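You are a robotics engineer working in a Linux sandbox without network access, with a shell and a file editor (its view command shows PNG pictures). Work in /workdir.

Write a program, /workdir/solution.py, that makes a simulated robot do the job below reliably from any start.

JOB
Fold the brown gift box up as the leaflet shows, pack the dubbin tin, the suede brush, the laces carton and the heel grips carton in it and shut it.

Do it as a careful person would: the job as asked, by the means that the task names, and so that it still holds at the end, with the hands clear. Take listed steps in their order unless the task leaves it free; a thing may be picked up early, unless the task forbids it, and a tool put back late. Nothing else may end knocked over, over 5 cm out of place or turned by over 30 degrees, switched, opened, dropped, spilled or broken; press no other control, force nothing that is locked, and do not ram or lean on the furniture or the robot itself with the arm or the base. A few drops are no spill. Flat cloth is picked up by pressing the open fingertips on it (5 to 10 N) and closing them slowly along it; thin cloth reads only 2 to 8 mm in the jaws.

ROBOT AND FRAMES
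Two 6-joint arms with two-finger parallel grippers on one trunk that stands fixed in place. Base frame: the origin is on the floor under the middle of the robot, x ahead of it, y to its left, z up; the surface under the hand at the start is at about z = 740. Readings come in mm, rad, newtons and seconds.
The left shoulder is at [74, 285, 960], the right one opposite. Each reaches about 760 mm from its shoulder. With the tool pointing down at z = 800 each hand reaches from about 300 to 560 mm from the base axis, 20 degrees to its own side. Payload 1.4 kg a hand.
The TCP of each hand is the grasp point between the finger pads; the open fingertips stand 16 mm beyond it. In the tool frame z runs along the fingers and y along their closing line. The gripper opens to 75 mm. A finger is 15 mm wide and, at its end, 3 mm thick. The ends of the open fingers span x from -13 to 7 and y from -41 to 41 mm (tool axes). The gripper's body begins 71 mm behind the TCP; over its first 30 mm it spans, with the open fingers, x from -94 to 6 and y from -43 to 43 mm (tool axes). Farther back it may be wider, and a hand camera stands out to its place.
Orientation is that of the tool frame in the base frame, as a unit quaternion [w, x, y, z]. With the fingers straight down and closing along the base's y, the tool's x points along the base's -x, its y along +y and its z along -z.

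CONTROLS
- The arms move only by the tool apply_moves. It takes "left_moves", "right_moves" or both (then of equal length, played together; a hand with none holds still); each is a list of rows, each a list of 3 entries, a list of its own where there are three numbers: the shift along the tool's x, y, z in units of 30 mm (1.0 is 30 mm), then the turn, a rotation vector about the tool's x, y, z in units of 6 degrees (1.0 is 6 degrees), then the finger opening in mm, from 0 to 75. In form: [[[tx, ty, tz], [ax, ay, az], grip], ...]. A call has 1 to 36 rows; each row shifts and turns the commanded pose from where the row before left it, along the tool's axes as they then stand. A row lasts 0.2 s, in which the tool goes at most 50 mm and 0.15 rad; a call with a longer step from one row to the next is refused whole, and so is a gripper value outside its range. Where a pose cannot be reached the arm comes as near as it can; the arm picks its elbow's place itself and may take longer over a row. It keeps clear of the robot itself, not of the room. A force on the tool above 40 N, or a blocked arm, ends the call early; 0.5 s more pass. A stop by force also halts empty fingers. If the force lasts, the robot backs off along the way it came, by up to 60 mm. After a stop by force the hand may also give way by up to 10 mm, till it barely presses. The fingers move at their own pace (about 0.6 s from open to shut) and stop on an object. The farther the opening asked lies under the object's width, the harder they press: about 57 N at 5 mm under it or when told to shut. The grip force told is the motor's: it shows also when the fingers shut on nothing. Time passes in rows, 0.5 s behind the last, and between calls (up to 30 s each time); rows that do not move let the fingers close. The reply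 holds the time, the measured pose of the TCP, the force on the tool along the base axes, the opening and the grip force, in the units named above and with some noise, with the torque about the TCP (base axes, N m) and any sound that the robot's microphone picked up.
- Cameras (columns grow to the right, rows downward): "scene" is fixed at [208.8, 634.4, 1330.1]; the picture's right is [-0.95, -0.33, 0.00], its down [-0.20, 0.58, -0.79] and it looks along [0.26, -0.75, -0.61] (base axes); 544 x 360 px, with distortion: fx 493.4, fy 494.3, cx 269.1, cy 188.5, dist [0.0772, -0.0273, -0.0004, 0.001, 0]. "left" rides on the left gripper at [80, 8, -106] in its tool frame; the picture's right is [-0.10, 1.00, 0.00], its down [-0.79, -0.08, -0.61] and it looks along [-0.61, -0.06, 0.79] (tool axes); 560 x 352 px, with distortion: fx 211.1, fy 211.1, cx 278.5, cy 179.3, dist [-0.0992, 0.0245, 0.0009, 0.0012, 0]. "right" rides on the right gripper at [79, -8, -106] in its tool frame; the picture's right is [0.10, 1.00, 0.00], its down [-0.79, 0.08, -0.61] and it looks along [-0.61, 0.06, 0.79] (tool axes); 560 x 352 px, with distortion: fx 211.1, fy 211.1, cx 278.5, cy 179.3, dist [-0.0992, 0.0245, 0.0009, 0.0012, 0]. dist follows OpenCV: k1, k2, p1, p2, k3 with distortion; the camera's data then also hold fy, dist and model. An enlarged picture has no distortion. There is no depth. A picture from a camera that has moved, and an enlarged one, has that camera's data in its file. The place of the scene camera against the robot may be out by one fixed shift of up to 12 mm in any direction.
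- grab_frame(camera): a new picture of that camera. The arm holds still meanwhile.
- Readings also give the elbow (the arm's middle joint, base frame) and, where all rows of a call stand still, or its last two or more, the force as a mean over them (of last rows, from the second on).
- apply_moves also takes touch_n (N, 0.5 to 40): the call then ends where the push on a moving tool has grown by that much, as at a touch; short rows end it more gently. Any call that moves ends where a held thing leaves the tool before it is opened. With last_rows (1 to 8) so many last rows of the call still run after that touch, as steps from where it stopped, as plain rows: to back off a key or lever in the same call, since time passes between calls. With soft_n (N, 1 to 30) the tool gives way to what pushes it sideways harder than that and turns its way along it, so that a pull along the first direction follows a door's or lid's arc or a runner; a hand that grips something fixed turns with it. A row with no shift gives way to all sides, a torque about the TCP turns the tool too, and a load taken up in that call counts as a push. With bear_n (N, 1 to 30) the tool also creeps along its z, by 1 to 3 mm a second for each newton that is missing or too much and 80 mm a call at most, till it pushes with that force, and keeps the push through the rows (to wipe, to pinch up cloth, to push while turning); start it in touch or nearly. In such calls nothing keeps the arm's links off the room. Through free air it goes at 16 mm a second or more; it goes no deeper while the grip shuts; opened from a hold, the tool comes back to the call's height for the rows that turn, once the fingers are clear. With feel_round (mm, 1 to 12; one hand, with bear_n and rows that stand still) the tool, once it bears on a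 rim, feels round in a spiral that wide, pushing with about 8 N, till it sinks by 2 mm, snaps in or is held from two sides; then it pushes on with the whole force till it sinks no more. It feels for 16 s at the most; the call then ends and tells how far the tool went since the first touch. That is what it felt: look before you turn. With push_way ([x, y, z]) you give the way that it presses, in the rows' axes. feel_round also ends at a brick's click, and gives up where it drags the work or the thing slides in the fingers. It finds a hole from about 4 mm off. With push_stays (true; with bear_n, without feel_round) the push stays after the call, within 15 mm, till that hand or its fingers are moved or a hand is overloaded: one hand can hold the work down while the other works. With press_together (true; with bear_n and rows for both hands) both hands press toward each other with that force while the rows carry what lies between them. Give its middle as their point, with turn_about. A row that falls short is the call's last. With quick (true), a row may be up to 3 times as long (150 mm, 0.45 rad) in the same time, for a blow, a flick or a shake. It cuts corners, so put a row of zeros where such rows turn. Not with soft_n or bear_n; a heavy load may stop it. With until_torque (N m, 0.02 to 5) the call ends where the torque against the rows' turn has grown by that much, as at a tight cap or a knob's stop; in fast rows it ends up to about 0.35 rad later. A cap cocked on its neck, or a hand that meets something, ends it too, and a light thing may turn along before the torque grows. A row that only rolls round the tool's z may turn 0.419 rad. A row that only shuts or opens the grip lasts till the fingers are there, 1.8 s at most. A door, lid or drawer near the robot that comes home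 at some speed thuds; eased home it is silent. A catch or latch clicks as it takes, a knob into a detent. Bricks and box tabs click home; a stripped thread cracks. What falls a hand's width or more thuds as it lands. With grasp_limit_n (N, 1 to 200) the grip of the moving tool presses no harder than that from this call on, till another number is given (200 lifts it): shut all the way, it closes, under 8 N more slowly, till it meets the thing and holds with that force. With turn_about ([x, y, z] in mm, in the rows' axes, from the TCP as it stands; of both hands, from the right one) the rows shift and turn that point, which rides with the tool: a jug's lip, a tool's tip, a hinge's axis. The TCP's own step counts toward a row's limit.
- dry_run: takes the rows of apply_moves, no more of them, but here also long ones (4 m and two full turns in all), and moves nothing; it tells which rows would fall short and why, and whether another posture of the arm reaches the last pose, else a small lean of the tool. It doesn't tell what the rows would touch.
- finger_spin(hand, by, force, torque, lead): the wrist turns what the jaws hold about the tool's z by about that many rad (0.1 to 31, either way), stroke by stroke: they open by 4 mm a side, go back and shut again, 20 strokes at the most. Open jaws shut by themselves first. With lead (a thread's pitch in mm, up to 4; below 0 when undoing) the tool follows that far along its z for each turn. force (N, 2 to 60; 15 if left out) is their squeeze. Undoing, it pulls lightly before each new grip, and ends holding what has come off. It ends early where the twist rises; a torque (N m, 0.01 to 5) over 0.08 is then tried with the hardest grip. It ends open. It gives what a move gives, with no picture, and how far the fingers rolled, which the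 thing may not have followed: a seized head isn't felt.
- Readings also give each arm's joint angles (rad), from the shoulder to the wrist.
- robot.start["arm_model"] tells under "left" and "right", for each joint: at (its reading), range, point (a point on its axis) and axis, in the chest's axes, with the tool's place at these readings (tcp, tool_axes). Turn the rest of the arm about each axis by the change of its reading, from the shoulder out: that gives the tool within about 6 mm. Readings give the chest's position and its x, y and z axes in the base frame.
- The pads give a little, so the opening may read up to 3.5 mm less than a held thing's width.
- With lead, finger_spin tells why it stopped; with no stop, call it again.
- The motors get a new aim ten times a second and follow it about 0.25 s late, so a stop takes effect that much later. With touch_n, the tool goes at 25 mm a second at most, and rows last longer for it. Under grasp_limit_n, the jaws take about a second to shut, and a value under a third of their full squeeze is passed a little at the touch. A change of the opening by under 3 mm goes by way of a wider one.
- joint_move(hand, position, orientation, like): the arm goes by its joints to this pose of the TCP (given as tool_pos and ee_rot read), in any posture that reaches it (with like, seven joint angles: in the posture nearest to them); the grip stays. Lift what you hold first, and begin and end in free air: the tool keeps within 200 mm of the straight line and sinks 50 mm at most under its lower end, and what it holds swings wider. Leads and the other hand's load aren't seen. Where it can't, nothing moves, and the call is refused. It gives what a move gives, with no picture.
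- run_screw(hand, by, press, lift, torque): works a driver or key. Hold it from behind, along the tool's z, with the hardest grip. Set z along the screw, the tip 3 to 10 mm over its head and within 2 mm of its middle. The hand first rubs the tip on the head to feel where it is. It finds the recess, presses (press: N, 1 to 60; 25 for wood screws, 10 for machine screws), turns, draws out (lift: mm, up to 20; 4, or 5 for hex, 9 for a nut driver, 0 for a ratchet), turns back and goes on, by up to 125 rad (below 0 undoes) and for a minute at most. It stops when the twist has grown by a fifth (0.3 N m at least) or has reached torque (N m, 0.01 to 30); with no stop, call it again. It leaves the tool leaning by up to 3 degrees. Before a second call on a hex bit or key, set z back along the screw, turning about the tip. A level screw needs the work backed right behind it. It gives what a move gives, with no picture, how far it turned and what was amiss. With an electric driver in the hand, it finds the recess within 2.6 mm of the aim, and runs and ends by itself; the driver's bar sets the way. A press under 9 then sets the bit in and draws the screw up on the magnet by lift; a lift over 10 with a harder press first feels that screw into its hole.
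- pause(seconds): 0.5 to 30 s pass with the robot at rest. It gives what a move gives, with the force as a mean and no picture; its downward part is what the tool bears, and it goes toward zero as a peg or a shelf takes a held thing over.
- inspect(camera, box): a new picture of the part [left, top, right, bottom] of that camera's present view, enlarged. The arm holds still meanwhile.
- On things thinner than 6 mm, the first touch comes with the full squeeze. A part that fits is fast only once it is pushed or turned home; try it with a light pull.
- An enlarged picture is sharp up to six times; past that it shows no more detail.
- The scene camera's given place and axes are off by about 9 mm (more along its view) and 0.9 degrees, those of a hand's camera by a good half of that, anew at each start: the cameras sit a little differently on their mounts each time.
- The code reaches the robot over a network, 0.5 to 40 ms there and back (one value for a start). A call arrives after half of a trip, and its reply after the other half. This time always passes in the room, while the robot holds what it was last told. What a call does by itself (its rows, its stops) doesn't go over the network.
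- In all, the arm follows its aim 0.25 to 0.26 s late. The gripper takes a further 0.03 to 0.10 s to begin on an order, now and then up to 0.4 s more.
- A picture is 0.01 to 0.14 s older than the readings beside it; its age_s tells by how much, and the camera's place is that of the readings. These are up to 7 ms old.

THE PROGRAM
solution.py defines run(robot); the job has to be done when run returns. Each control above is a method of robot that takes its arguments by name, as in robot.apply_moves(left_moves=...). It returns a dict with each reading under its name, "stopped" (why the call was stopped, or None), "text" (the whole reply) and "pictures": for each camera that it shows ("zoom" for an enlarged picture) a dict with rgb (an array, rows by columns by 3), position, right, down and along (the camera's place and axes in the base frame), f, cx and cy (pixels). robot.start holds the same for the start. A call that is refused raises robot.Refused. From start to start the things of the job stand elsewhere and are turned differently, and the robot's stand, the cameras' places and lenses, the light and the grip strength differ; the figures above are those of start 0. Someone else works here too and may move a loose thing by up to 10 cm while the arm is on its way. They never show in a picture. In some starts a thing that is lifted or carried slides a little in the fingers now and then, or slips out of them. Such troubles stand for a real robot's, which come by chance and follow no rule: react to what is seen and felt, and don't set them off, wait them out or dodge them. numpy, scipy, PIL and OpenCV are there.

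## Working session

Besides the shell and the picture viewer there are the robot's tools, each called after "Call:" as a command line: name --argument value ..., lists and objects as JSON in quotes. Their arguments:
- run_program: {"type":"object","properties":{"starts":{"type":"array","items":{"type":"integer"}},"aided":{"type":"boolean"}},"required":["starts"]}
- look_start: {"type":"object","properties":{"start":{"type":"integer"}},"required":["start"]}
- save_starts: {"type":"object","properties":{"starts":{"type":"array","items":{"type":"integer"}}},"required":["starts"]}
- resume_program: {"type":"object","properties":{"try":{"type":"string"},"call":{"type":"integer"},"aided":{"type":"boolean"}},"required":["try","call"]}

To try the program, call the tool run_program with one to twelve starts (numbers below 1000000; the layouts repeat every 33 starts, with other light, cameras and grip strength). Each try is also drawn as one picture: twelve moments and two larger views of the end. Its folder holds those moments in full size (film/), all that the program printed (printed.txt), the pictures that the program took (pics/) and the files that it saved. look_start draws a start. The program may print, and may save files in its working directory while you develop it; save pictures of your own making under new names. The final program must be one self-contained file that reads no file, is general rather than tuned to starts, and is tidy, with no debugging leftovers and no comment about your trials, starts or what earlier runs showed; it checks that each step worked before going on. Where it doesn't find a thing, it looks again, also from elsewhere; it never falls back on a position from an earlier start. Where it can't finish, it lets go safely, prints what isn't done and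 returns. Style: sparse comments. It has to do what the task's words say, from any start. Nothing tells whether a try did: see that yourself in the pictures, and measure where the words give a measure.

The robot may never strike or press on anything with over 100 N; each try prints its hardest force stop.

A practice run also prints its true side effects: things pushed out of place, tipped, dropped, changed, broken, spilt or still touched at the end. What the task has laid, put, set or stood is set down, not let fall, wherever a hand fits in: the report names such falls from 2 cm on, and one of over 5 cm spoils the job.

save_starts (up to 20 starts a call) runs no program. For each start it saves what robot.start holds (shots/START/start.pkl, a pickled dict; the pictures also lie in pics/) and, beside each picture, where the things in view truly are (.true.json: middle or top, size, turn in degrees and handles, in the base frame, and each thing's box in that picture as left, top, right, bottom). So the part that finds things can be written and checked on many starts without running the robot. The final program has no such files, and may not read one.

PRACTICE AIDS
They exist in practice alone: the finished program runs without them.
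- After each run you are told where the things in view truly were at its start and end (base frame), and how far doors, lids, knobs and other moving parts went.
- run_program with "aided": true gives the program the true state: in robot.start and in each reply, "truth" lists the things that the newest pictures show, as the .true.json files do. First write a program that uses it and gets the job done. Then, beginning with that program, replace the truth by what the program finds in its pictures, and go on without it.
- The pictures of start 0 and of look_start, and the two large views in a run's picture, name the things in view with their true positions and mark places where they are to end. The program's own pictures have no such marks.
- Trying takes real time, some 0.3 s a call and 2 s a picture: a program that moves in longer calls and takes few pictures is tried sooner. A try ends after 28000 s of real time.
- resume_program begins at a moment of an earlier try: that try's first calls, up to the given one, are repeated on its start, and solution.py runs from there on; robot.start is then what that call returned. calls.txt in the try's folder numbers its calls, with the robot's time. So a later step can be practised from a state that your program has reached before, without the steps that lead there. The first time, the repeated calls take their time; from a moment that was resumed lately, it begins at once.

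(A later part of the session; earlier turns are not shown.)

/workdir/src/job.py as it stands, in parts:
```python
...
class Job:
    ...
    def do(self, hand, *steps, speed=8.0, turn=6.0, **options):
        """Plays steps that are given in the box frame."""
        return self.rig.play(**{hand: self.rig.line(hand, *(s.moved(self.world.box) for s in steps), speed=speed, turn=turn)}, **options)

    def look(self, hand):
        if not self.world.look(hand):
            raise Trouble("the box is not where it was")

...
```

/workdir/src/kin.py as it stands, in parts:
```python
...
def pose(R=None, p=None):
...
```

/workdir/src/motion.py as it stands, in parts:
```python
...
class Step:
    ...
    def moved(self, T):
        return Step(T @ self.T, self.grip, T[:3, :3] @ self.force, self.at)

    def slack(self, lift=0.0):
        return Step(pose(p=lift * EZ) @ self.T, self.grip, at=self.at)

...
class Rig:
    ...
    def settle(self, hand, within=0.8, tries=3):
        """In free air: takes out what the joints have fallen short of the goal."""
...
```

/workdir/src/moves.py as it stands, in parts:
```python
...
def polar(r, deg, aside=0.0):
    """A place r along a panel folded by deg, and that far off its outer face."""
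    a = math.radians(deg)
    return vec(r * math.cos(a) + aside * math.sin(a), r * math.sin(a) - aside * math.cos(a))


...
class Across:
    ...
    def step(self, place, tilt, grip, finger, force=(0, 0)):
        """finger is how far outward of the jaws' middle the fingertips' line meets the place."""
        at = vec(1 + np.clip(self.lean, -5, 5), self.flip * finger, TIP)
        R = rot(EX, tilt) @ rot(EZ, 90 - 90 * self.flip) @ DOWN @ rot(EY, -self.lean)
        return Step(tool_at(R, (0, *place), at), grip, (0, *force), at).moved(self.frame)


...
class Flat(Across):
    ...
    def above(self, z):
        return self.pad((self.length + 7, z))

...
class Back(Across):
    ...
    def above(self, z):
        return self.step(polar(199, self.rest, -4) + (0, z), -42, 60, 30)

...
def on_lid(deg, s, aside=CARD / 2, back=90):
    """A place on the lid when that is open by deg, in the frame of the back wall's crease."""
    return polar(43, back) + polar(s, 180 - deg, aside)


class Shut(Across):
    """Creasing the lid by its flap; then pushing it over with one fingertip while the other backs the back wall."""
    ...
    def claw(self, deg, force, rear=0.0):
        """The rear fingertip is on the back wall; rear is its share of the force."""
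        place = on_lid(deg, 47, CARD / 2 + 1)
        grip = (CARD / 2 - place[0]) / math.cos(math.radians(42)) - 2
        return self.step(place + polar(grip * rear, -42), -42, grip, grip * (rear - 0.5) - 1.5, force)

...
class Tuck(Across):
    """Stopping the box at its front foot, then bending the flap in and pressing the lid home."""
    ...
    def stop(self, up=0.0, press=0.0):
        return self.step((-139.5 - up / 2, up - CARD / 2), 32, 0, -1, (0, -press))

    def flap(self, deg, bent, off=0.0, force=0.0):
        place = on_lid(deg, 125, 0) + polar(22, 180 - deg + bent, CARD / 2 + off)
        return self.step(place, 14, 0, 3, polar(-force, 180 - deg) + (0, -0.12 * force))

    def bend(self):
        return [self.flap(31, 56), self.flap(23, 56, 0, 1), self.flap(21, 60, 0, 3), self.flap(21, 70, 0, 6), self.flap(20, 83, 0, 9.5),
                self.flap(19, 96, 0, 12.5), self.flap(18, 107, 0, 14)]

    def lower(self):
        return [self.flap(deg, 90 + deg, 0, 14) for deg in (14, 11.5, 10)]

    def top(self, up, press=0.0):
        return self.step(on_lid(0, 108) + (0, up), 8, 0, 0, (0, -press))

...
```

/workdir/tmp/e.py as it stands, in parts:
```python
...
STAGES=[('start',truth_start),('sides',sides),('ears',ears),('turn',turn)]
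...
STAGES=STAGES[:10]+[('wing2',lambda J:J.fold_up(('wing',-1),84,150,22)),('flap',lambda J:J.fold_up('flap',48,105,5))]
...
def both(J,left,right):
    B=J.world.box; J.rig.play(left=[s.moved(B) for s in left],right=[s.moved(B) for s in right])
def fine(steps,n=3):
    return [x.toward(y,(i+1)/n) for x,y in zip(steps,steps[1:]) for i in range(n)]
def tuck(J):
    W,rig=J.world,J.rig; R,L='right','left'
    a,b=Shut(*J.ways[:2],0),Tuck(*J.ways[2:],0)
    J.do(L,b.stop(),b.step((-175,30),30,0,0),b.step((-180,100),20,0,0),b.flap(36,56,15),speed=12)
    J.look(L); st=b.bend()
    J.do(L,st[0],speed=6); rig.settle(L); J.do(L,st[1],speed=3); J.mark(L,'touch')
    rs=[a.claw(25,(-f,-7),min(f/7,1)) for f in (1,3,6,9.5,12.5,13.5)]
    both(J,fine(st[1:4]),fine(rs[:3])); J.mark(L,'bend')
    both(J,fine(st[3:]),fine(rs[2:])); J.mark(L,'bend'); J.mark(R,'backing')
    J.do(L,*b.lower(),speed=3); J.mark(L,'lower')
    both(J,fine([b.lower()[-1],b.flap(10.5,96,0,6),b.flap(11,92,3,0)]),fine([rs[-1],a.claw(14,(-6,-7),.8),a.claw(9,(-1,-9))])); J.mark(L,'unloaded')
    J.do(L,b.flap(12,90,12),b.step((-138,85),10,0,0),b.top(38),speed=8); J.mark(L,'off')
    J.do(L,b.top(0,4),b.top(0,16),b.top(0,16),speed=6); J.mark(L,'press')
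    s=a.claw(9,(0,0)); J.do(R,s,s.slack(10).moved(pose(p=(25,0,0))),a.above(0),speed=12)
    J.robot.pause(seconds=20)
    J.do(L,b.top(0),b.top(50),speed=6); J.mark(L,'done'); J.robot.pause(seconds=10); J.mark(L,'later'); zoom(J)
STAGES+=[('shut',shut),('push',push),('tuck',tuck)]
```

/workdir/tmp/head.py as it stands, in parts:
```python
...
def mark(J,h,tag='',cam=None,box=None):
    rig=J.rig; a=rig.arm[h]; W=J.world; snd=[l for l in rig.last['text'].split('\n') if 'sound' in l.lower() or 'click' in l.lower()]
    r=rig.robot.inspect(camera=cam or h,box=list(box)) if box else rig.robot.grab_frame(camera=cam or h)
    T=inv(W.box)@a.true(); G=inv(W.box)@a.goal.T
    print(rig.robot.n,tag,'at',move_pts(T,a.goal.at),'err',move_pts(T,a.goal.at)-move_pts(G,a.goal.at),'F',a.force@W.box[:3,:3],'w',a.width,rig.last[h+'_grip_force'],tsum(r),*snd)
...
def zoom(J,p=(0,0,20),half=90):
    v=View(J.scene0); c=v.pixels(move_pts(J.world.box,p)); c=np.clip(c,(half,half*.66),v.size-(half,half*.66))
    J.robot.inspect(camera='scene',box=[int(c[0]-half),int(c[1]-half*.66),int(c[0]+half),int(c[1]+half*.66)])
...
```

```bash
cd /workdir && cat src/kin.py src/plan.py src/world.py src/fit.py
```

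```text
import math
import re
from itertools import product

import cv2
import numpy as np
from scipy import ndimage
from scipy.optimize import least_squares
from scipy.spatial.distance import cdist
from scipy.spatial.transform import Rotation

# ---------------------------------------------------------------- geometry

EX, EY, EZ = np.eye(3)
DOWN = np.diag([-1.0, 1.0, -1.0])
HANDS = ("left", "right")
SIDE = {"left": 1, "right": -1}
OTHER = {"left": "right", "right": "left"}


def vec(*a):
    return np.array(a, float)


def unit(v):
    return np.asarray(v, float) / np.linalg.norm(v)


def rotv(v):
    return cv2.Rodrigues(np.asarray(v, float))[0]


def logr(R):
    return Rotation.from_matrix(R).as_rotvec()


def rot(axis, deg):
    return rotv(unit(axis) * math.radians(deg))


def pose(R=None, p=None):
    T = np.eye(4)
    if R is not None:
        T[:3, :3] = R
    if p is not None:
        T[:3, 3] = p
    return T


def inv(T):
    return pose(T[:3, :3].T, -T[:3, :3].T @ T[:3, 3])


def move_pts(T, P):
    return np.asarray(P, float) @ T[:3, :3].T + T[:3, 3]


def about(point, axis, deg):
    R = rot(axis, deg)
    return pose(R, np.asarray(point, float) - R @ point)


def blend(A, B, t):
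    return pose(A[:3, :3] @ rotv(t * logr(A[:3, :3].T @ B[:3, :3])), A[:3, 3] + t * (B[:3, 3] - A[:3, 3]))


def gap(A, B):
    return np.linalg.norm(A[:3, 3] - B[:3, 3]), math.degrees(np.linalg.norm(logr(A[:3, :3].T @ B[:3, :3])))


def wrap(deg):
    return (deg + 180) % 360 - 180


def heading(v):
    return math.degrees(math.atan2(v[1], v[0]))


# ---------------------------------------------------------------- arm model

LOW = vec(-2.583, -1.535, 0.035, -1.535, 0.035, -2.059)
HIGH = vec(2.583, 2.059, 3.054, 1.535, 3.106, 2.059)
UPPER, FORE, FORE_BEND = 264.0, math.hypot(245, 60), math.atan2(60, 245)


def arm_frames(hand, q):
    """Frames of the six links and of the tool; at home they all have the base's axes."""
    s = SIDE[hand]
    axes = (-s * EZ, EY, EY, EY, s * EX, s * EZ)
    steps = ((60, 300 * s, 960), (20, 0, 0), (0, 0, 264), (245, 0, 60), (0, 0, -74), (0, 0, 0))
    home = (0, 0, math.pi / 2, math.pi / 2, math.pi / 2, 0)
    T, out = np.eye(4), []
    for axis, step, a, a0 in zip(axes, steps, q, home):
        T = T @ pose(rotv(axis * (a - a0)), step)
        out.append(T)
    return out + [T @ pose(DOWN, (-44, 0, -166.3))]


def joints_for(hand, T):
    """Joint angles for a tool pose, and the least room to a limit (rad; below 0 if out of reach)."""
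    s = SIDE[hand]
    x, z = T[:3, 0], T[:3, 2]
    w = T[:3, 3] - 44 * x - 166.3 * z - vec(60, 300 * s, 960)
    yaw = math.atan2(w[1], w[0])
    out, n = vec(math.cos(yaw), math.sin(yaw), 0), vec(-math.sin(yaw), math.cos(yaw), 0)
    pitch = math.atan2(-z @ out, -z[2])
    r, h = w @ out - 20 + 74 * math.sin(pitch), w[2] + 74 * math.cos(pitch)
    c = (r * r + h * h - UPPER ** 2 - FORE ** 2) / (2 * UPPER * FORE)
    bend = math.acos(min(max(c, -1), 1))
    q2 = math.pi / 2 - math.atan2(h, r) - math.atan2(FORE * math.sin(bend), UPPER + FORE * math.cos(bend))
    q3 = bend + FORE_BEND
    lean = math.asin(min(max(z @ n, -1), 1))
    local = (rotv(EZ * yaw) @ rotv(EY * pitch) @ rotv(EX * lean)).T @ -x
    q = vec(-s * yaw, q2, q3, pitch - q2 - q3 + math.pi, math.pi / 2 + s * lean, s * math.atan2(local[1], local[0]))
    return q, min((q - LOW).min(), (HIGH - q).min(), (0.97 - c) * 3)


# ---------------------------------------------------------------- room to move

# Balls (x, y, z, radius) on a finger, on the tool, on the wrist and on the forearm.
FINGER = np.array([(x, thick / 2, z, thick / 2) for z, thick, slant, count in (
    (14.5, 3, -4, 2), (5, 5, -13, 2), (-5, 7, -21, 3), (-16, 10, -28, 3), (-27, 14, -35, 3), (-39, 19, -45, 4), (-54, 24, -60, 4))
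                   for x in np.linspace(slant + thick / 2, 6 - thick / 2, count)])
ON_TOOL = np.array([(x, y, -82, 13) for x in (-84, -57, -30, -4) for y in (-38, 0, 38)]
                   + [(-44, 0, z, 32) for z in (-115, -140, -166)]
                   + [(10, 0, -120, 10), (35, 0, -120, 10), (60, 0, -120, 10), (88, 0, -116, 22)], float)
ON_WRIST = np.array([(45, 0, -74, 33), (75, 0, -74, 33), (0, 0, -37, 36), (0, 0, 0, 44)], float)
ON_FOREARM = np.array([(245 * t, 0, 60 * t, 38) for t in (0, 0.2, 0.4, 0.6, 0.8)], float)
RADII = np.r_[FINGER[:, 3], FINGER[:, 3], ON_TOOL[:, 3], ON_WRIST[:, 3], ON_FOREARM[:, 3]]
ON_FINGER = np.arange(len(RADII)) < 2 * len(FINGER)
ON_CAMERA = np.r_[np.zeros(2 * len(FINGER)), ON_TOOL[:, 0] > 0, np.zeros(len(ON_WRIST) + len(ON_FOREARM))] > 0
BOUNDS = np.array([(*o.min(0), 0, *o.max(0), CARD) for o in OUTLINES]).reshape(-1, 2, 3)


def hull(hand, q, grip):
    frames = arm_frames(hand, q)
    finger = FINGER[:, :3] + (0, grip / 2, 0)
    return np.r_[move_pts(frames[-1], np.r_[finger, finger * (1, -1, 1), ON_TOOL[:, :3]]),
                 move_pts(frames[3], ON_WRIST[:, :3]), move_pts(frames[2], ON_FOREARM[:, :3])]


def hull_at(hand, step):
    return hull(hand, joints_for(hand, step.T)[0], step.grip)


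def apart(A, B):
    """The least gap between any of the hulls A and the hull B."""
    return (cdist(np.reshape(A, (-1, 3)), B).reshape(-1, len(RADII), len(RADII)) - RADII[:, None] - RADII).min()


def from_trunk(P):
    return np.where(P[:, 2] < 1000, P[:, 0] - RADII - np.where(ON_CAMERA, 135, 172), 99).min()


class Room:
    """What stands in the way of an arm: card, blocks (pose, corners), the table and the trunk."""

    def __init__(self, box, angles, blocks):
        card = list(zip(box @ all_panel_poses(angles), BOUNDS))
        self.frames = np.array([inv(T) for T, _ in card + blocks])
        self.bounds = np.array([b for _, b in card + blocks], float)
        self.lying = [k for k, (T, b) in enumerate(card) if move_pts(T, b)[:, 2].max() < TABLE + 6]

    def clearance(self, P, touching=None):
        """With touching, a list of panels, the fingers may touch these and whatever lies on the table."""
        local = P @ self.frames[:, :3, :3].transpose(0, 2, 1) + self.frames[:, None, :3, 3]
        out = np.maximum(self.bounds[:, None, 0] - local, local - self.bounds[:, None, 1])
        d = np.linalg.norm(np.maximum(out, 0), axis=2) + np.minimum(out.max(2), 0) - RADII
        level = P[:, 2] - TABLE - RADII
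        if touching is not None:
            d[np.ix_(self.lying + [NAMES.index(n) for n in touching], ON_FINGER)], level[ON_FINGER] = 99, 99
        return min(d.min(), level.min(), from_trunk(P))


class Trial:
    """Steps tried out on the model: merit is above 0 if the arm can do them, and grows with the room to spare."""

    def __init__(self, arm, steps, room, touching):
        hand, joints = arm.hand, []
        self.merit = 10.0
        for step in steps:
            self.merit = min(self.merit, math.degrees(arm.room(step.T)) - 2)
            if self.merit <= 0:
                return
        for step in steps:
            q = joints_for(hand, step.T)[0]
            aim = q + strain(hand, q, step)
            joints.append((q, aim, step.grip))
            self.merit = min(self.merit, math.degrees(np.minimum(aim - arm.offset - LOW, HIGH - aim + arm.offset).min()) - 1,
                             2 * (23 - math.degrees(abs(aim - q).max())))
            if self.merit <= 0:
                return
        self.true = np.array([hull(hand, q, grip) for q, _, grip in joints])
        self.aimed = np.array([hull(hand, aim, grip) for _, aim, grip in joints])
        self.merit = min(self.merit, *(room.clearance(P, touching) - 3 for P in self.true), *map(from_trunk, self.aimed))

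    def beside(self, other):
        """The same for these steps while the other arm stands at its first."""
        return min(apart(self.true, other.true[0]) - 12, apart(self.aimed, other.aimed[0]) - 24,
                   apart(self.aimed, other.true[0]) - 4)


def raised(hand, T, lift):
    """That much higher, and drawn in toward the shoulder if it has to be."""
    inward = unit((vec(60, 300 * SIDE[hand], 0) - T[:3, 3]) * (1, 1, 0))
    for back in range(0, 80, 10):
        out = pose(p=lift * EZ + back * inward) @ T
        if joints_for(hand, out)[1] > 0.03:
            break
    return out


def by_joints(hand, a, b, degrees=5.0):
    qa, qb = joints_for(hand, a.T)[0], joints_for(hand, b.T)[0]
    n = math.ceil(max(np.degrees(abs(qb - qa) / (0.8, 1, 1, 1.4, 1.4, 1.6)).max() / degrees, 1))
    return [Step(arm_frames(hand, qa + (qb - qa) * (i + 1) / n)[-1], b.grip, at=b.at) for i in range(n - 1)] + [b]


def rest_step(hand):
    return Step(pose(DOWN, (270, 290 * SIDE[hand], 900)), 75)


# ---------------------------------------------------------------- what is known of the arms and the box

FOLDS = NAMES[1:]
JOINT_DOUBT = vec(1.2, 1.5, 2.0, 3.0, 2.5, 2.5)  # degrees, fixed for a start
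PLAY_DOUBT = vec(0.35, 0.25, 0.3, 0.8, 0.7, 0.9)  # degrees, changes as a joint moves


class World:
    """A Kalman filter over the joints' errors, the box's place and its folds."""

    def __init__(self, rig, place, doubt):
        self.rig = rig
        self.mean = np.r_[np.zeros(24), place, np.zeros(len(FOLDS))]
        self.cov = np.diag(np.r_[JOINT_DOUBT, PLAY_DOUBT, JOINT_DOUBT, PLAY_DOUBT, doubt, np.zeros(len(FOLDS))] ** 2)

    @property
    def place(self):
        return self.mean[24:27].copy()

    @property
    def box(self):
        return self.box_at(self.place)

    @staticmethod
    def box_at(place):
        return pose(rot(EZ, place[2]), (place[0], place[1], TABLE))

    @property
    def angles(self):
        return dict(zip(FOLDS, self.mean[27:]))

    def crease(self, name):
        """x along the crease, y the way its panel lies when flat, z the way it rises."""
        parent, point, axis, _ = PANELS[name]
        a = vec(*axis, 0)
        return self.box @ panel_pose(parent, self.angles) @ pose(np.c_[a, np.cross(EZ, a), EZ], (*point, CARD / 2))

    def loosen(self, shift, turn):
        self.cov[24:27, 24:27] += np.diag(vec(shift, shift, turn) ** 2)

    def moved_to(self, box_in_tool, tool):
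        box = tool @ box_in_tool
        self.mean[24:27] = box[0, 3], box[1, 3], heading(box[:3, 0])
        self.loosen(9, 4)

    def expect(self, name, angle, doubt=0.0):
        k = 27 + FOLDS.index(name)
        self.mean[k], self.cov[k], self.cov[:, k] = angle, 0, 0
        self.cov[k, k] = doubt ** 2

    def age(self, hand):
        arm, k = self.rig.arm[hand], 6 + 12 * HANDS.index(hand)
        keep = np.ones(len(self.mean))
        keep[k:k + 6] = 0.97 * np.exp(-np.degrees(arm.travel) / 12)
        arm.travel = np.zeros(6)
        self.mean *= keep
        self.cov *= np.outer(keep, keep)
        self.cov[k:k + 6, k:k + 6] += np.diag(PLAY_DOUBT ** 2 * (1 - keep[k:k + 6] ** 2))

    def picture(self, hand):
        arm = self.rig.arm[hand]
        reply = self.rig.robot.grab_frame(camera=hand)
        view = View(reply["pictures"][hand])
        if arm.mount is None:
            arm.mount, quality = camera_mount(view, inv(arm.read) @ view.T, arm.width)
            print("mount", hand, arm.mount[:3, 3], quality)
        view.mask = finger_mask(view, view.T @ inv(arm.mount), arm.width)
        self.reply = reply
        return view

    def look(self, hand, panels=None, least=0.33):
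        arm, k = self.rig.arm[hand], 12 * HANDS.index(hand)
        view = self.picture(hand)
        self.age(hand)
        free = [j for j in range(27, len(self.mean)) if self.cov[j, j] > 0.01]
        pick = np.eye(len(self.mean))
        A = np.r_[pick[k:k + 6] + pick[k + 6:k + 12], pick[24:27], pick[free]]
        S = A @ self.cov @ A.T
        L, known = np.linalg.cholesky(S), self.angles

        def scene(z):
            y = A @ self.mean + L @ z
            camera = arm_frames(hand, arm.q + np.radians(y[:6]))[-1] @ arm.mount
            return [inv(self.box_at(y[6:9])) @ camera], {**known, **{FOLDS[j - 27]: a for j, a in zip(free, y[9:])}}

        fit = Fit([view], scene, np.full(len(S), 1.3), panels)
        self.fit, self.view, self.seen = fit, view, scene(fit.x)
        if fit.count < 25 or fit.quality < least:
            return False
        left = np.linalg.inv(np.eye(len(S)) + 0.5 * (fit.H - np.eye(len(S))) / 1.3 ** 2)
        gain = self.cov @ A.T @ np.linalg.inv(S)
        self.mean += gain @ L @ fit.x
        self.cov -= gain @ (S - L @ left @ L.T) @ gain.T
        for i, h in enumerate(HANDS):
            self.rig.arm[h].set_offset(np.radians(self.mean[12 * i:12 * i + 6] + self.mean[12 * i + 6:12 * i + 12]))
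        return True


# ---------------------------------------------------------------- fitting the card to pictures

def in_polygon(pts, poly):
    x, y = pts[..., 0, None], pts[..., 1, None]
    a, b = poly, np.roll(poly, -1, 0)
    cross = (a[:, 1] > y) != (b[:, 1] > y)
    at = a[:, 0] + (y - a[:, 1]) * (b[:, 0] - a[:, 0]) / np.where(a[:, 1] == b[:, 1], 1, b[:, 1] - a[:, 1])
    return (cross & (x < at)).sum(-1) % 2 == 1


NAMES = list(PANELS)
OUTLINES = [np.array(PANELS[n][3], float) for n in NAMES]


def card_marks(step=9.0):
    """Points along the cuts and creases: place, outward direction, panel, and the crease's panel or -1."""
    marks = []
    for k, outline in [*enumerate(OUTLINES), *((0, np.array(s)) for s in SLOTS)]:
        hole = len(outline) == 4 and k == 0 and abs(outline[0, 0]) < 60
        for a, b in zip(outline, np.roll(outline, -1, 0)):
            length = np.linalg.norm(b - a)
            if length < 7:
                continue
            out = vec(b[1] - a[1], a[0] - b[0]) / length
            if in_polygon((a + b) / 2 + 0.3 * out, outline) != hole:
                out = -out
            n = max(1, round((length - 3) / step))
            for t in (np.arange(n) + 0.5) / n:
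                p = a + (b - a) * (1.5 + t * (length - 3)) / length
                beyond = [j for j, o in enumerate(OUTLINES) if j != k and in_polygon(p + 0.5 * out, o)]
                if not beyond:
                    marks.append((*p, *out, k, -1))
                elif PANELS[NAMES[beyond[0]]][0] == NAMES[k]:
                    marks.append((*p, *out, k, beyond[0]))
    return np.array(marks)


MARKS = card_marks()


def all_panel_poses(angles):
    out = {}
    for name, (parent, point, axis, _) in PANELS.items():
        out[name] = np.eye(4) if parent is None else out[parent] @ about(
            (*point, CARD / 2), (*axis, 0), angles.get(name, 0.0))
    return np.array([out[n] for n in NAMES])


def finger_mask(view, tool, width):
    """Where the hand's own fingers and body stand in its picture."""
    mask = np.zeros(view.rgb.shape[:2], np.uint8)
    parts = [[(x, y, z) for x in (8, -95) for y in (-50, 50) for z in (-68, -80)]]
    for s in (1, -1):
        parts.append([(x, s * (width / 2 + y), z) for z, xs, ys in (
            (18, (-8, 7), (-2, 5)), (-25, (-45, 8), (-2, 14)), (-72, (-95, 8), (-2, 28))) for x in xs for y in ys])
    for part in parts:
        px = view.pixels(move_pts(tool, part))
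        cv2.fillConvexPoly(mask, cv2.convexHull(np.clip(px, -5e3, 5e3).astype(np.int32)), 1)
    return cv2.dilate(mask, np.ones((5, 5), np.uint8))


class Sight:
    """The marks of the card as one picture should show them, and how well it shows them at each sideways shift."""

    SUB = 2

    def __init__(self, view, camera, angles, reach, panels=None):
        frames = all_panel_poses(angles)
        eye = camera[:3, 3]
        m = MARKS if panels is None else MARKS[np.isin(MARKS[:, 4], [NAMES.index(n) for n in panels])]
        k, child = m[:, 4].astype(int), m[:, 5].astype(int)
        local_eye = np.einsum("nji,nj->ni", frames[:, :3, :3], eye - frames[:, :3, 3])
        to_eye = local_eye[k] - np.c_[m[:, :2], np.full(len(m), CARD / 2)]
        facing = (to_eye[:, :2] * m[:, 2:4]).sum(1) / np.linalg.norm(to_eye, axis=1)
        crease = child >= 0
        face = (facing > 0.12) & ~crease
        height = np.where(face, CARD / 2, np.where(to_eye[:, 2] > 0, CARD, 0))
        local = np.c_[m[:, :2], height, np.ones(len(m))]
        P = np.einsum("nij,nj->ni", frames[k], local)[:, :3]
        bent = np.array([abs(angles.get(n, 0.0)) for n in NAMES])[child]
        keep = ~crease | ((bent < 30) & (to_eye[:, 2] > 0.15 * np.linalg.norm(to_eye, axis=1)))
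        for j, F in enumerate(frames):
            q, e = (P - F[:3, 3]) @ F[:3, :3], local_eye[j]
            with np.errstate(divide="ignore", invalid="ignore"):
                t = (CARD / 2 - q[:, 2]) / (e[2] - q[:, 2])
            hit = (t > 0) & (t < 1) & (k != j) & (abs(q[:, 2] - CARD / 2) > 2)
            if hit.any():
                keep[hit] &= ~in_polygon((q[hit] + t[hit, None] * (e - q[hit]))[:, :2], OUTLINES[j])

        def shifted(d):
            return view.pixels(P + np.einsum("nij,nj->ni", frames[k][:, :3, :3], d), camera) - px

        px = view.pixels(P, camera)
        along = shifted(np.c_[-m[:, 3], m[:, 2], 0 * k] * 0.1) * 10
        scale = np.linalg.norm(along, axis=1) + 1e-9
        normal = along[:, ::-1] * (1, -1) / scale[:, None]
        wide = abs((shifted(np.where(crease[:, None], np.c_[m[:, 2:4], 0 * k] * 4.5, EZ * CARD)) * normal).sum(1))
        keep &= view.inside(px, 4) & ((P - eye) @ camera[:3, 2] > 25) & (scale > 0.12)
        keep &= (~crease | (wide > 1.0))
        if view.mask is not None:
            at = np.clip(px, 0, view.size - 1).astype(int)
            keep &= view.mask[at[:, 1], at[:, 0]] == 0
        self.view, self.reach = view, reach
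        self.k, self.local, self.px, self.normal = k[keep], local[keep], px[keep], normal[keep]
        self.crease, self.face = crease[keep], face[keep]
        self.score = self.scores(along[keep], wide[keep]) if keep.any() else np.zeros((0, 2 * reach * self.SUB + 1))

    def scores(self, along, wide):
        view, sub, pad = self.view, self.SUB, 14
        s = np.arange(-(self.reach + pad) * sub, (self.reach + pad) * sub + 1) / sub
        length = np.clip(4 * np.linalg.norm(along, axis=1), 3, 9)
        t = np.linspace(-1, 1, 7)[None, :, None] * (along * (length / np.linalg.norm(along, axis=1))[:, None])[:, None]
        grid = (self.px[:, None, None] + t[:, :, None] + s[:, None] * self.normal[:, None, None]).astype(np.float32)
        grid = grid.reshape(-1, len(s), 2)
        strip = cv2.remap(view.tones(), grid, None, cv2.INTER_LINEAR, borderValue=(0, 0, 0, 1))
        strip = strip.reshape(len(self.px), 7, len(s), 4).mean(1)
        total = np.cumsum(strip, 1)
        rows, mid = np.arange(len(strip))[:, None], np.arange(pad * sub, len(s) - pad * sub)[None]

        def mean(lo, hi):
            lo, hi = (np.round(np.broadcast_to(x, len(strip)) * sub).astype(int)[:, None] for x in (lo, hi))
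            return (total[rows, mid + hi] - total[rows, mid + lo - 1]) / (hi - lo + 1)[..., None]

        half = np.clip(wide / 2, 0.5, 7)
        core = np.maximum(half - 0.5, 0.5) * np.where(self.crease, 0.7, 1)
        near, far = half + 0.8, half + np.where(self.crease, 1.8 + 0.7 * half, 2.3)
        middle, left, right = mean(-core, core), mean(-far, -near), mean(near, far)
        dl, dr = left[..., 0] - middle[..., 0], right[..., 0] - middle[..., 0]
        dark = np.maximum(0.75 * np.minimum(dl, dr) + 0.25 * np.minimum(np.maximum(dl, dr), 3 * np.minimum(dl, dr)), 0)
        a, b = mean(-2, -0.5), mean(0.5, 2)
        slope = (mean(3, 5) - mean(0.5, 2.5) + mean(-2.5, -0.5) - mean(-5, -3)) / 2
        jump = np.linalg.norm((b - a - slope)[..., :3] * (1, 1.5, 1.5), axis=-1)
        level = np.where(self.crease, 0.03, np.where(self.face, np.clip(0.04 * wide, 0.04, 0.2), 0.05))[:, None]
        r = np.where((self.crease | self.face)[:, None], dark, jump) / level
        score = r * r / (1 + r * r) * (0.8 + 0.2 * r / np.maximum(ndimage.maximum_filter1d(r, 13, 1), 1e-6)) ** 3
        return (score * (np.maximum(left[..., 3], right[..., 3]) < 0.05)).astype(np.float32)

    def shifts(self, camera, angles):
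        P = np.einsum("nij,nj->ni", all_panel_poses(angles)[self.k], self.local)[:, :3]
        return ((self.view.pixels(P, camera) - self.px) * self.normal).sum(1)


def climb(score, J, prior_at, x, widths):
    """Moves x (in units of its prior spread) so that the shifts J x sit on peaks of the score rows."""
    s = (np.arange(score.shape[1]) - score.shape[1] // 2) / Sight.SUB
    for width in widths:
        for _ in range(3):
            w = score * np.exp(-0.5 * ((s - (J @ x)[:, None]) / width) ** 2)
            mass = w.sum(1) + 1e-9
            target = w @ s / mass
            weight = np.minimum(mass / (Sight.SUB * min(width, 1.5) * 1.5), 1) ** 2 / (0.5 + width) ** 2
            H = (J.T * weight) @ J + np.eye(len(x))
            x = np.linalg.solve(H, (J.T * weight) @ target + prior_at)
    return x, H


def score_at(score, shifts):
    at = np.clip(np.round(shifts * Sight.SUB).astype(int) + score.shape[1] // 2, 0, score.shape[1] - 1)
    return score[np.arange(len(score)), at]


class Fit:
    """Finds the parameters for which scene(x) = (camera poses in the box frame, folds) matches the pictures."""

    def __init__(self, views, scene, spread, panels=None, tries=6000):
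        spread = np.array(spread, float)
        rng = np.random.default_rng(0)
        x = np.zeros(len(spread))
        for stage, reach in enumerate((None, 8, 5)):
            cameras, angles = scene(x * spread)
            if reach is None:
                probe = [Sight(v, c, angles, 1, panels) for v, c in zip(views, cameras)]
                swing = np.linalg.norm(self.slopes(probe, scene, x, spread), axis=1)
                reach = int(np.clip(2.8 * np.percentile(swing, 80), 6, 45)) if len(swing) else 6
            sights = [Sight(v, c, angles, reach, panels) for v, c in zip(views, cameras)]
            score = np.concatenate([s.score for s in sights])
            J = self.slopes(sights, scene, x, spread)
            if len(score) < 4:
                self.x, self.H, self.count, self.quality, self.sights = x * spread, np.eye(len(x)), 0, 0.0, []
                self.sigma = spread
                return
            score -= 0.7 * score.mean(1, keepdims=True)
            peaks = np.maximum(score, 0)
            if stage == 0:
                step = self.search(score, peaks, J, rng, tries, reach)
            else:
                step, H = climb(peaks, J, -x, np.zeros(len(x)), (2.5, 1.5, 1) if stage == 1 else (1.2, 0.8))
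            x = x + step
        self.x, self.H, self.sights = x * spread, H, sights
        self.sigma = np.sqrt(np.diag(np.linalg.inv(H))) * spread
        self.hits = score_at(ndimage.maximum_filter1d(peaks, 3, 1), J @ step)
        self.k = np.concatenate([s.k for s in sights])
        self.count, self.quality = len(self.hits), float(self.hits.mean())

    @staticmethod
    def slopes(sights, scene, x, spread):
        columns = []
        for d in np.eye(len(x)) * 0.02:
            cameras, angles = scene((x + d) * spread)
            columns.append(np.concatenate([s.shifts(c, angles) for s, c in zip(sights, cameras)]) / 0.02)
        return np.array(columns).T

    @staticmethod
    def search(score, peaks, J, rng, tries, reach):
        n = J.shape[1]
        X, value = rng.normal(size=(tries, n)) * 1.1, None
        for blur, noise in ((reach / 9, 0.35), (reach / 14, 0.18), (reach / 22, 0.08), (reach / 30, 0)):
            soft = ndimage.gaussian_filter1d(score, max(blur, 0.7) * Sight.SUB, axis=1) * max(blur / 1.2, 1)
            value = score_at(soft, X @ J.T).sum(1) - 0.25 * (X * X).sum(1)
            X = X[np.argsort(-value)[:60]]
            if noise:
                X = np.concatenate([X, np.repeat(X, tries // 120, 0) + noise * rng.normal(size=(tries // 120 * 60, n))])
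        ends = [climb(peaks, J, np.zeros(n), x, (3, 2, 1.2))[0] for x in X[:48:6]]
        return max(ends, key=lambda x: score_at(score, J @ x).sum() - 0.25 * x @ x)


# Outline of a finger: (z, x) of the slanted edge of its inner face, (z, thickness) of its straight edge.
FINGER_SLANT = np.array([(-32, -38.9), (-24, -33.4), (-16, -28.2), (-8, -23.2), (0, -18), (6, -12.9), (10, -9.3),
                         (13, -6.7)])
FINGER_BACK = np.array([(-54, 24.2), (-46, 22.3), (-38, 19), (-30, 15.6), (-22, 12.3), (-14, 9), (-6, 6.8), (0, 5.7),
                        (6, 4.7), (10, 3.9)])


def camera_mount(view, mount, width):
    """The camera's true pose on the tool, from the outline of the fingers in its picture, and how well it fits."""
    marks = []
    for s in (1, -1):
        marks += [((x, s * width / 2, z), (d, 0, 1), -EX)
                  for (z, x), d in zip(FINGER_SLANT, np.gradient(*FINGER_SLANT.T[::-1]))]
        marks += [((6, s * (width / 2 + y), z), (0, s * d, 1), s * EY)
                  for (z, y), d in zip(FINGER_BACK, np.gradient(*FINGER_BACK.T[::-1]))]
        marks.append(((6, s * (width / 2 + 1.3), 16), EY, EX))
    P, along, outward = np.array(marks).transpose(1, 0, 2)

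    def camera(x):
        return mount @ pose(rotv(np.radians(x[:3] * 0.5)), x[3:] * (4, 4, 7))

    x = np.zeros(6)
    for reach in (40, 6):
        px = view.pixels(P, camera(x))
        t = view.pixels(P + 0.1 * along, camera(x)) - px
        t /= np.linalg.norm(t, axis=1)[:, None]
        n = t[:, ::-1] * (1, -1)
        n *= np.sign(((view.pixels(P + 0.1 * outward, camera(x)) - px) * n).sum(1))[:, None]
        s = np.arange(-2 * reach - 4, 2 * reach + 5) / 2
        grid = px[:, None, None] + vec(-1.2, 0, 1.2)[:, None, None] * t[:, None, None] + s[:, None] * n[:, None, None]
        strip = cv2.remap(view.tones(), grid.reshape(-1, len(s), 2).astype(np.float32), None, cv2.INTER_LINEAR)
        strip = strip.reshape(len(P), 3, len(s), 4).mean(1)
        light = np.exp(strip[..., 0])
        warm = light * (0.5 + strip[..., 1] + strip[..., 2])
        r = np.maximum(2 * (warm[:, 6:-2] - warm[:, 2:-6]) / (light[:, 8:] + light[:, :-8]), 0)
        score = r / (r + 0.3) * (r / np.maximum(ndimage.maximum_filter1d(r, 9, 1), 1e-6)) ** 4
        J = np.array([((view.pixels(P, camera(x + d)) - px) * n).sum(1) / 0.02 for d in np.eye(6) * 0.02]).T
        score, J = np.tile(score, (5, 1)), np.tile(J, (5, 1))
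        if reach > 6:
            step = Fit.search(score - 0.7 * score.mean(1, keepdims=True), 2 * score, J, np.random.default_rng(0), 6000,
                              reach)
        else:
            step = climb(2 * score, J, -x, np.zeros(6), (2, 1.2, 0.8))[0]
        x = x + step
    return camera(x), float(score_at(score, J @ step).mean())
```

```bash
cd /workdir; cat dev.py; cat b.sh rr.sh pm.py; cat runs/062_start4/printed.txt | tail -40
```

```text
"""Development harness: logs every call."""
import pickle, atexit, time
import numpy as np
np.set_printoptions(precision=1,suppress=True,linewidth=170)
class Logged:
    def __init__(s,robot):
        s.r=robot; s.start=robot.start; s.Refused=robot.Refused; s.log=[('start',{},robot.start,None)]; s.extra=None; s.n=0; s.n0=0; s.meta={}
    def __getattr__(s,name):
        f=getattr(s.r,name)
        def call(**kw):
            s.n+=1
            r=f(**kw)
            s.log.append((name,kw,r,s.extra() if s.extra else None)); return r
        return call
    def save(s): pickle.dump([('skip',{},{},None)]*s.n0+s.log,open('log.pkl','wb')); pickle.dump(s.meta,open('meta.pkl','wb'))
def true_box(truth,pose,rot,EZ):
    b=[t for t in truth if t['name']=='brown gift box']
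    if not b: return None
    b=b[0]
    return pose(rot(EZ,b['yaw']+90),(b['centre'][0],b['centre'][1],740))
SHORT={'left side':'Ls','right side':'Rs','left front ear':'Lfe','right front ear':'Rfe','left back ear':'Lbe','right back ear':'Rbe','front wall':'fw','wall top':'wt','inner wall':'iw','back wall':'bw','lid':'lid','lid flap':'flap','left lid wing':'Lw','right lid wing':'Rw'}
def tsum(r):
    out=[]
    for t in r.get('truth') or []:
        n=t['name']
        if n=='brown gift box': out.append(f"box{[int(x) for x in t['centre']]}y{t['yaw']+90:.0f}t{t['tilt']}")
        elif n.startswith('brown') and 'now' in t and abs(t['now'])>0.5: out.append(f"{SHORT[n[15:]]}={t['now']:.0f}")
    return ' '.join(out)
cd /workdir; (for f in $(cat order.txt); do cat src/$f.py; done; cat tmp/head.py ${1:-tmp/e.py}) > solution.py; python3 -m py_compile solution.py
cd /workdir; d=$(ls -dt runs/* | head -1); grep -v " look " $d/printed.txt | sed -E 's/ at \[[^]]*\]//; s/ +/ /g' | cut -c1-${2:-150} | head -${1:-60}
# pm.py run ncol scale calls... : montage of logged pictures by call number (a:b ranges allowed)
import sys,pickle,glob,os,numpy as np,cv2
from PIL import Image
run=sys.argv[1]
if run=='-': run=max(glob.glob('/workdir/runs/*'),key=os.path.getmtime)
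else: run=sorted(glob.glob(f'/workdir/runs/{run}*'))[0]
L=pickle.load(open(run+'/log.pkl','rb')); ncol=int(sys.argv[2]); sc=float(sys.argv[3]); ks=[]
for a in sys.argv[4:] or [f'1:{len(L)}']:
    ks+=list(range(*map(int,a.split(':')))) if ':' in a else [int(a)]
ims=[]
for k in ks:
    if k<len(L):
      for n,p in (L[k][2].get('pictures') or {}).items():
        im=np.ascontiguousarray(p['rgb']); f=sc*560/im.shape[1]; im=cv2.resize(im,None,fx=f,fy=f,interpolation=cv2.INTER_AREA if f<1 else cv2.INTER_CUBIC)
        cv2.putText(im,f"{k} {L[k][1].get('camera','')}",(4,14),0,.5,(255,255,0),1,cv2.LINE_AA); ims.append(im)
h=max(i.shape[0] for i in ims); w=max(i.shape[1] for i in ims); M=np.zeros(((len(ims)+ncol-1)//ncol*h,ncol*w,3),np.uint8)
for k,i in enumerate(ims): M[k//ncol*h:k//ncol*h+i.shape[0],k%ncol*w:k%ncol*w+i.shape[1]]=i
Image.fromarray(M).save('/workdir/tmp/m.png'); print(run,len(ims))
resumed back 412
Shut 10.0 -1 0
Tuck 9.0 -1 10
414 look left False q=0.28 n=90 box[434, -7, 741]y248t0 wt=94 fw=89 flap=54 iw=85 Rw=84 lid=1 Rs=90 Ls=90 Lw=93 Rbe=86
420 stop at [-72.6   3.2  -3.2] err [-0.6  3.2 -3.2] F [-1.9 -2.2 18.6] w 0.0 38.5 box[434, -7, 741]y248t0 fw=89 iw=85 wt=94 flap=54 Rw=84 Ls=90 lid=1 Rs=90 bw=47 Lbe=86
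422 look right True q=0.42 n=47 box[434, -7, 741]y248t0 fw=89 iw=85 wt=94 flap=54 lid=1 Ls=90 Rw=84 Rs=90 Lw=93 bw=47 Lbe=86
425 crease at [161.6  -3.1 152. ] err [ 2.8 -3.1 -2.4] F [ 2.5  0.6 -4. ] w 0.0 39.8 box[436, -1, 741]y248t0 fw=89 iw=85 flap=55 wt=94 Rfe=90 lid=1 Ls=90 Rs=90 Rw=84 Lw=93 bw=50
427 crease at [ 28.4  -5.  170.6] err [ 1.1 -5.  -3. ] F [ 5.9 -6.   3. ] w 0.0 38.9 box[436, -1, 741]y248t0 fw=89 flap=82 iw=85 wt=94 Rfe=90 lid=9 Lw=93 Rw=84 Ls=90 Rs=90 bw=86
429 crease at [-23.   -5.8 151.1] err [-4.9 -5.8  1.9] F [ 7.2 -7.3  1.5] w 0.0 39.2 box[436, -1, 741]y248t0 fw=89 flap=77 iw=85 wt=94 lid=28 Rfe=90 Lw=93 Rw=84 Ls=90 Rs=90 bw=91
431 crease at [-55.2   0.3 113.4] err [-6.4  0.3 -0.2] F [ 9.1 -5.5 -1.4] w 0.0 39.0 box[437, -6, 741]y248t0 fw=89 iw=85 wt=94 Ls=90 Rs=90 lid=16 bw=56 Lbe=87 flap=57 Lw=93
433 crease at [-65.4   2.6  75.3] err [-2.1  2.6 -3.6] F [11.9 -7.1 -0.6] w 0.0 39.2 box[437, -6, 741]y248t0 fw=89 iw=85 wt=94 Ls=90 Rs=90 Lbe=86 bw=44 Rbe=86 lid=15 Lw=93
436 released at [143.9  -2.4 195.2] err [ 3.5 -2.4  0.9] F [-3.1  4.7  0.5] w 0.0 39.3 box[437, -6, 741]y248t0 fw=89 iw=85 wt=94 flap=54 Rfe=90 lid=15 Ls=90 Rs=90 Rw=84 Lw=93
CKPT shut call 437
439 look right False q=0.45 n=19 box[437, -6, 741]y248t0 fw=89 iw=85 wt=94 lid=15 flap=54 bw=45 Rw=84 Lw=93 Ls=90 Rs=90 Rbe=86
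443 sweep at [56.1  1.2 87.7] err [-2.6  1.2  3.1] F [ 4.7 -4.7  3.2] w 73.7 0.0 box[439, -3, 742]y249t0 fw=89 iw=85 wt=94 lid=21 bw=82 Lbe=89 Rbe=89 Lw=93 Rw=84 flap=54 Ls=90
445 sweep at [29.5  0.8 76.9] err [-4.   0.8  1.5] F [ 7.2 -4.3  4.9] w 73.9 0.0 box[439, -3, 741]y249t0 fw=89 iw=85 wt=94 bw=91 lid=42 Lbe=90 Rbe=90 Lw=93 Rw=84 Ls=90 flap=54
447 sweep at [22.   0.8 66.6] err [-4.   0.8 -0. ] F [ 5.7 -4.4  6.5] w 74.1 1.1 box[439, -3, 741]y249t0 fw=89 iw=85 bw=91 wt=94 lid=58 Lbe=90 Rbe=90 flap=54 Lw=93 Rw=87 Ls=90
450 claw at [27.6  1.5 61.5] err [ 1.6  1.5 -5.2] F [-1.5  3.4  0.9] w 56.7 1.7 box[439, -3, 741]y249t0 fw=89 iw=85 wt=94 bw=91 lid=62 Lbe=90 flap=54 Rbe=90 Lw=93 Rw=87 Ls=90
CKPT push call 451
453 look left True q=0.42 n=29 box[439, -3, 741]y249t0 bw=91 flap=54 lid=62 wt=94 fw=89 Rw=87 Ls=90 Rs=90
459 touch at [-64.3   3.5  86.2] err [2.5 3.5 3.6] F [-0.8  0.9  3.2] w 0.0 38.0 box[439, -3, 741]y249t0 flap=54 bw=90 wt=94 lid=66 fw=89 Rw=87 Ls=90 Rs=90
461 bend at [-54.2   0.7  70.3] err [10.6  0.7 -3.4] F [-5.2 -1.   4.1] w 0.0 37.9 box[435, -5, 741]y248t0 flap=68 bw=90 wt=94 lid=72 fw=89 Rw=87 Ls=90 Rs=90
463 bend at [-37.1  -1.5  54.2] err [16.1 -1.5 -7. ] F [-11.5   0.7   5.7] w 0.0 37.7 box[433, -7, 743]y248t1 flap=107 wt=94 bw=86 iw=85 fw=89 lid=84 Rw=87 Ls=90 Rs=90
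464 backing at [68.5 -3.9 22.2] err [ 1.  -3.9 -7. ] F [13.1 -2.4  5.7] w 56.9 3.2 box[433, -7, 743]y248t1 flap=107 wt=94 bw=86 iw=85 fw=89 lid=84 Rw=87 Ls=90 Rs=90
466 lower at [-39.   -2.2  42.6] err [18.1 -2.2 -1.6] F [-10.2  -2.2   5.1] w 0.0 38.0 box[433, -7, 744]y248t2 wt=94 flap=102 bw=86 iw=85 fw=89 lid=89 Rw=87 Ls=90 Rs=90
468 unloaded at [-49.   -1.4  42.8] err [14.1 -1.4 -4.5] F [ 3.3  7.5 -5.2] w 0.0 37.7 box[433, -4, 744]y249t2 wt=94 flap=102 bw=86 iw=85 fw=89 lid=89 Ls=90 Rw=87 Rs=90
470 off at [-56.3  -6.5  69.5] err [-15.8  -6.5 -14.5] F [ -4.1 -11.6  -5.2] w 0.0 38.1 box[437, 15, 759]y251t15 wt=94 flap=101 bw=86 iw=85 fw=89 lid=89 Ls=90 Rw=87 Rs=90
472 press at [-54.   -4.8  36.1] err [-13.5  -4.8  -9.9] F [-2.2  5.1 18.4] w 0.0 35.8 box[434, -2, 741]y251t0 wt=94 flap=111 bw=86 iw=85 fw=89 lid=90 Ls=90 Rw=87 Rs=90
476 done at [-42.3  -3.7  91. ] err [-1.8 -3.7 -5. ] F [ 1.2 -2.1 -3.9] w 0.0 38.6 box[429, -13, 741]y251t0 flap=69 wt=94 lid=68 iw=85 fw=89 bw=83 Rw=87 Ls=90 Rs=90
478 later at [-42.3  -3.7  91. ] err [-1.8 -3.7 -5. ] F [ 1.2 -2.1 -3.9] w 0.0 38.6 box[429, -13, 741]y251t0 flap=68 wt=94 lid=67 iw=85 fw=89 bw=83 Rw=87 Ls=90 Rs=90
CKPT tuck call 480
```

```bash
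cd /workdir && python3 - <<'E'
import re
s=open('src/moves.py').read()
s=s.replace("""        return self.step(place, 14, 0, 3, polar(-force, 180 - deg) + (0, -0.12 * force))""","""        return self.step(place, 34, 0, -3, polar(-force, 180 - deg) + (0, 0.2 * force))""")
s=s.replace("""        return [self.flap(31, 56), self.flap(23, 56, 0, 1), self.flap(21, 60, 0, 3), self.flap(21, 70, 0, 6), self.flap(20, 83, 0, 9.5),
                self.flap(19, 96, 0, 12.5), self.flap(18, 107, 0, 14)]""","""        return [self.flap(31, 56), self.flap(25, 56, 0, 1), self.flap(23, 60, 0, 3), self.flap(23, 70, 0, 5), self.flap(22, 83, 0, 7.5),
                self.flap(21, 96, 0, 9.5), self.flap(20, 105, 0, 11)]""")
s=s.replace("return [self.flap(deg, 90 + deg, 0, 14) for deg in (14, 11.5, 10)]","return [self.flap(deg, 87 + deg, 0, 11) for deg in (17, 14, 12)]")
open('src/moves.py','w').write(s)
s=open('tmp/e.py').read()
a=s.index('def tuck(J):')
s=s[:a]+'''def tuck(J):
    W,rig=J.world,J.rig; R,L='right','left'
    a,b=Shut(*J.ways[:2],0),Tuck(*J.ways[2:],0)
    J.do(L,b.stop(),b.step((-175,30),30,0,0),b.step((-180,100),30,0,0),b.flap(36,56,15),speed=12)
    J.look(L); st=b.bend()
    J.do(L,st[0],speed=6); rig.settle(L); J.do(L,st[1],speed=3); J.mark(L,'touch')
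    rs=[a.claw(25,(-f,-7),min(f/7,1)) for f in (1,3,5,7.5,9.5,11)]
    both(J,fine(st[1:4]),fine(rs[:3])); J.mark(L,'bend')
    both(J,fine(st[3:]),fine(rs[2:])); J.mark(L,'bend'); J.mark(R,'backing')
    J.do(L,*b.lower(),speed=3); J.mark(L,'lower')
    both(J,fine([b.lower()[-1],b.flap(12,96,0,5),b.flap(13,92,4,0)]),fine([rs[-1],a.claw(14,(-6,-9),.6),a.claw(9,(-1,-13))])); J.mark(L,'unloaded')
    J.do(L,b.flap(15,90,22),b.step((-150,90),20,0,0),b.top(38),speed=8); J.mark(L,'off')
    J.do(L,b.top(0,4),b.top(0,16),b.top(0,16),speed=6); J.mark(L,'press')
    s=a.claw(9,(0,0)); J.do(R,s,s.slack(10).moved(pose(p=(25,0,0))),a.above(0),speed=12); J.mark(R,'R off')
    J.robot.pause(seconds=20)
    J.do(L,b.top(0),b.top(50),speed=6); J.mark(L,'done'); J.robot.pause(seconds=10); J.mark(L,'later'); zoom(J)
STAGES+=[('shut',shut),('push',push),('tuck',tuck)]
'''
s=s.replace("def tuck(J):","def tuck(J):",1)
open('tmp/e.py','w').write(s)
s=open('src/moves.py').read()
s=s.replace("on_lid(0, 108)","on_lid(0, 100)")
open('src/moves.py','w').write(s)
E
sh b.sh; grep -n "click" runs/05[23]*/printed.txt | head -3; grep -n "sound\|heard" tmp/head.py
```

```text
runs/053_start4/printed.txt:2:233 press 8 at [-58.9   3.4  43.7] err [ 3.1  3.4 -2.8] F [ 1.5  3.2 10.3] w 0.0 38.0 box[392, -3, 741]y-89t0 wt=82 iw=97 fw=89 Rfe=90 Lfe=90 Rbe=84 Lbe=83 Rs=89 Ls=89 heard: click, click
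27:    rig=J.rig; a=rig.arm[h]; W=J.world; snd=[l for l in rig.last['text'].split('\n') if 'sound' in l.lower() or 'click' in l.lower()]
```

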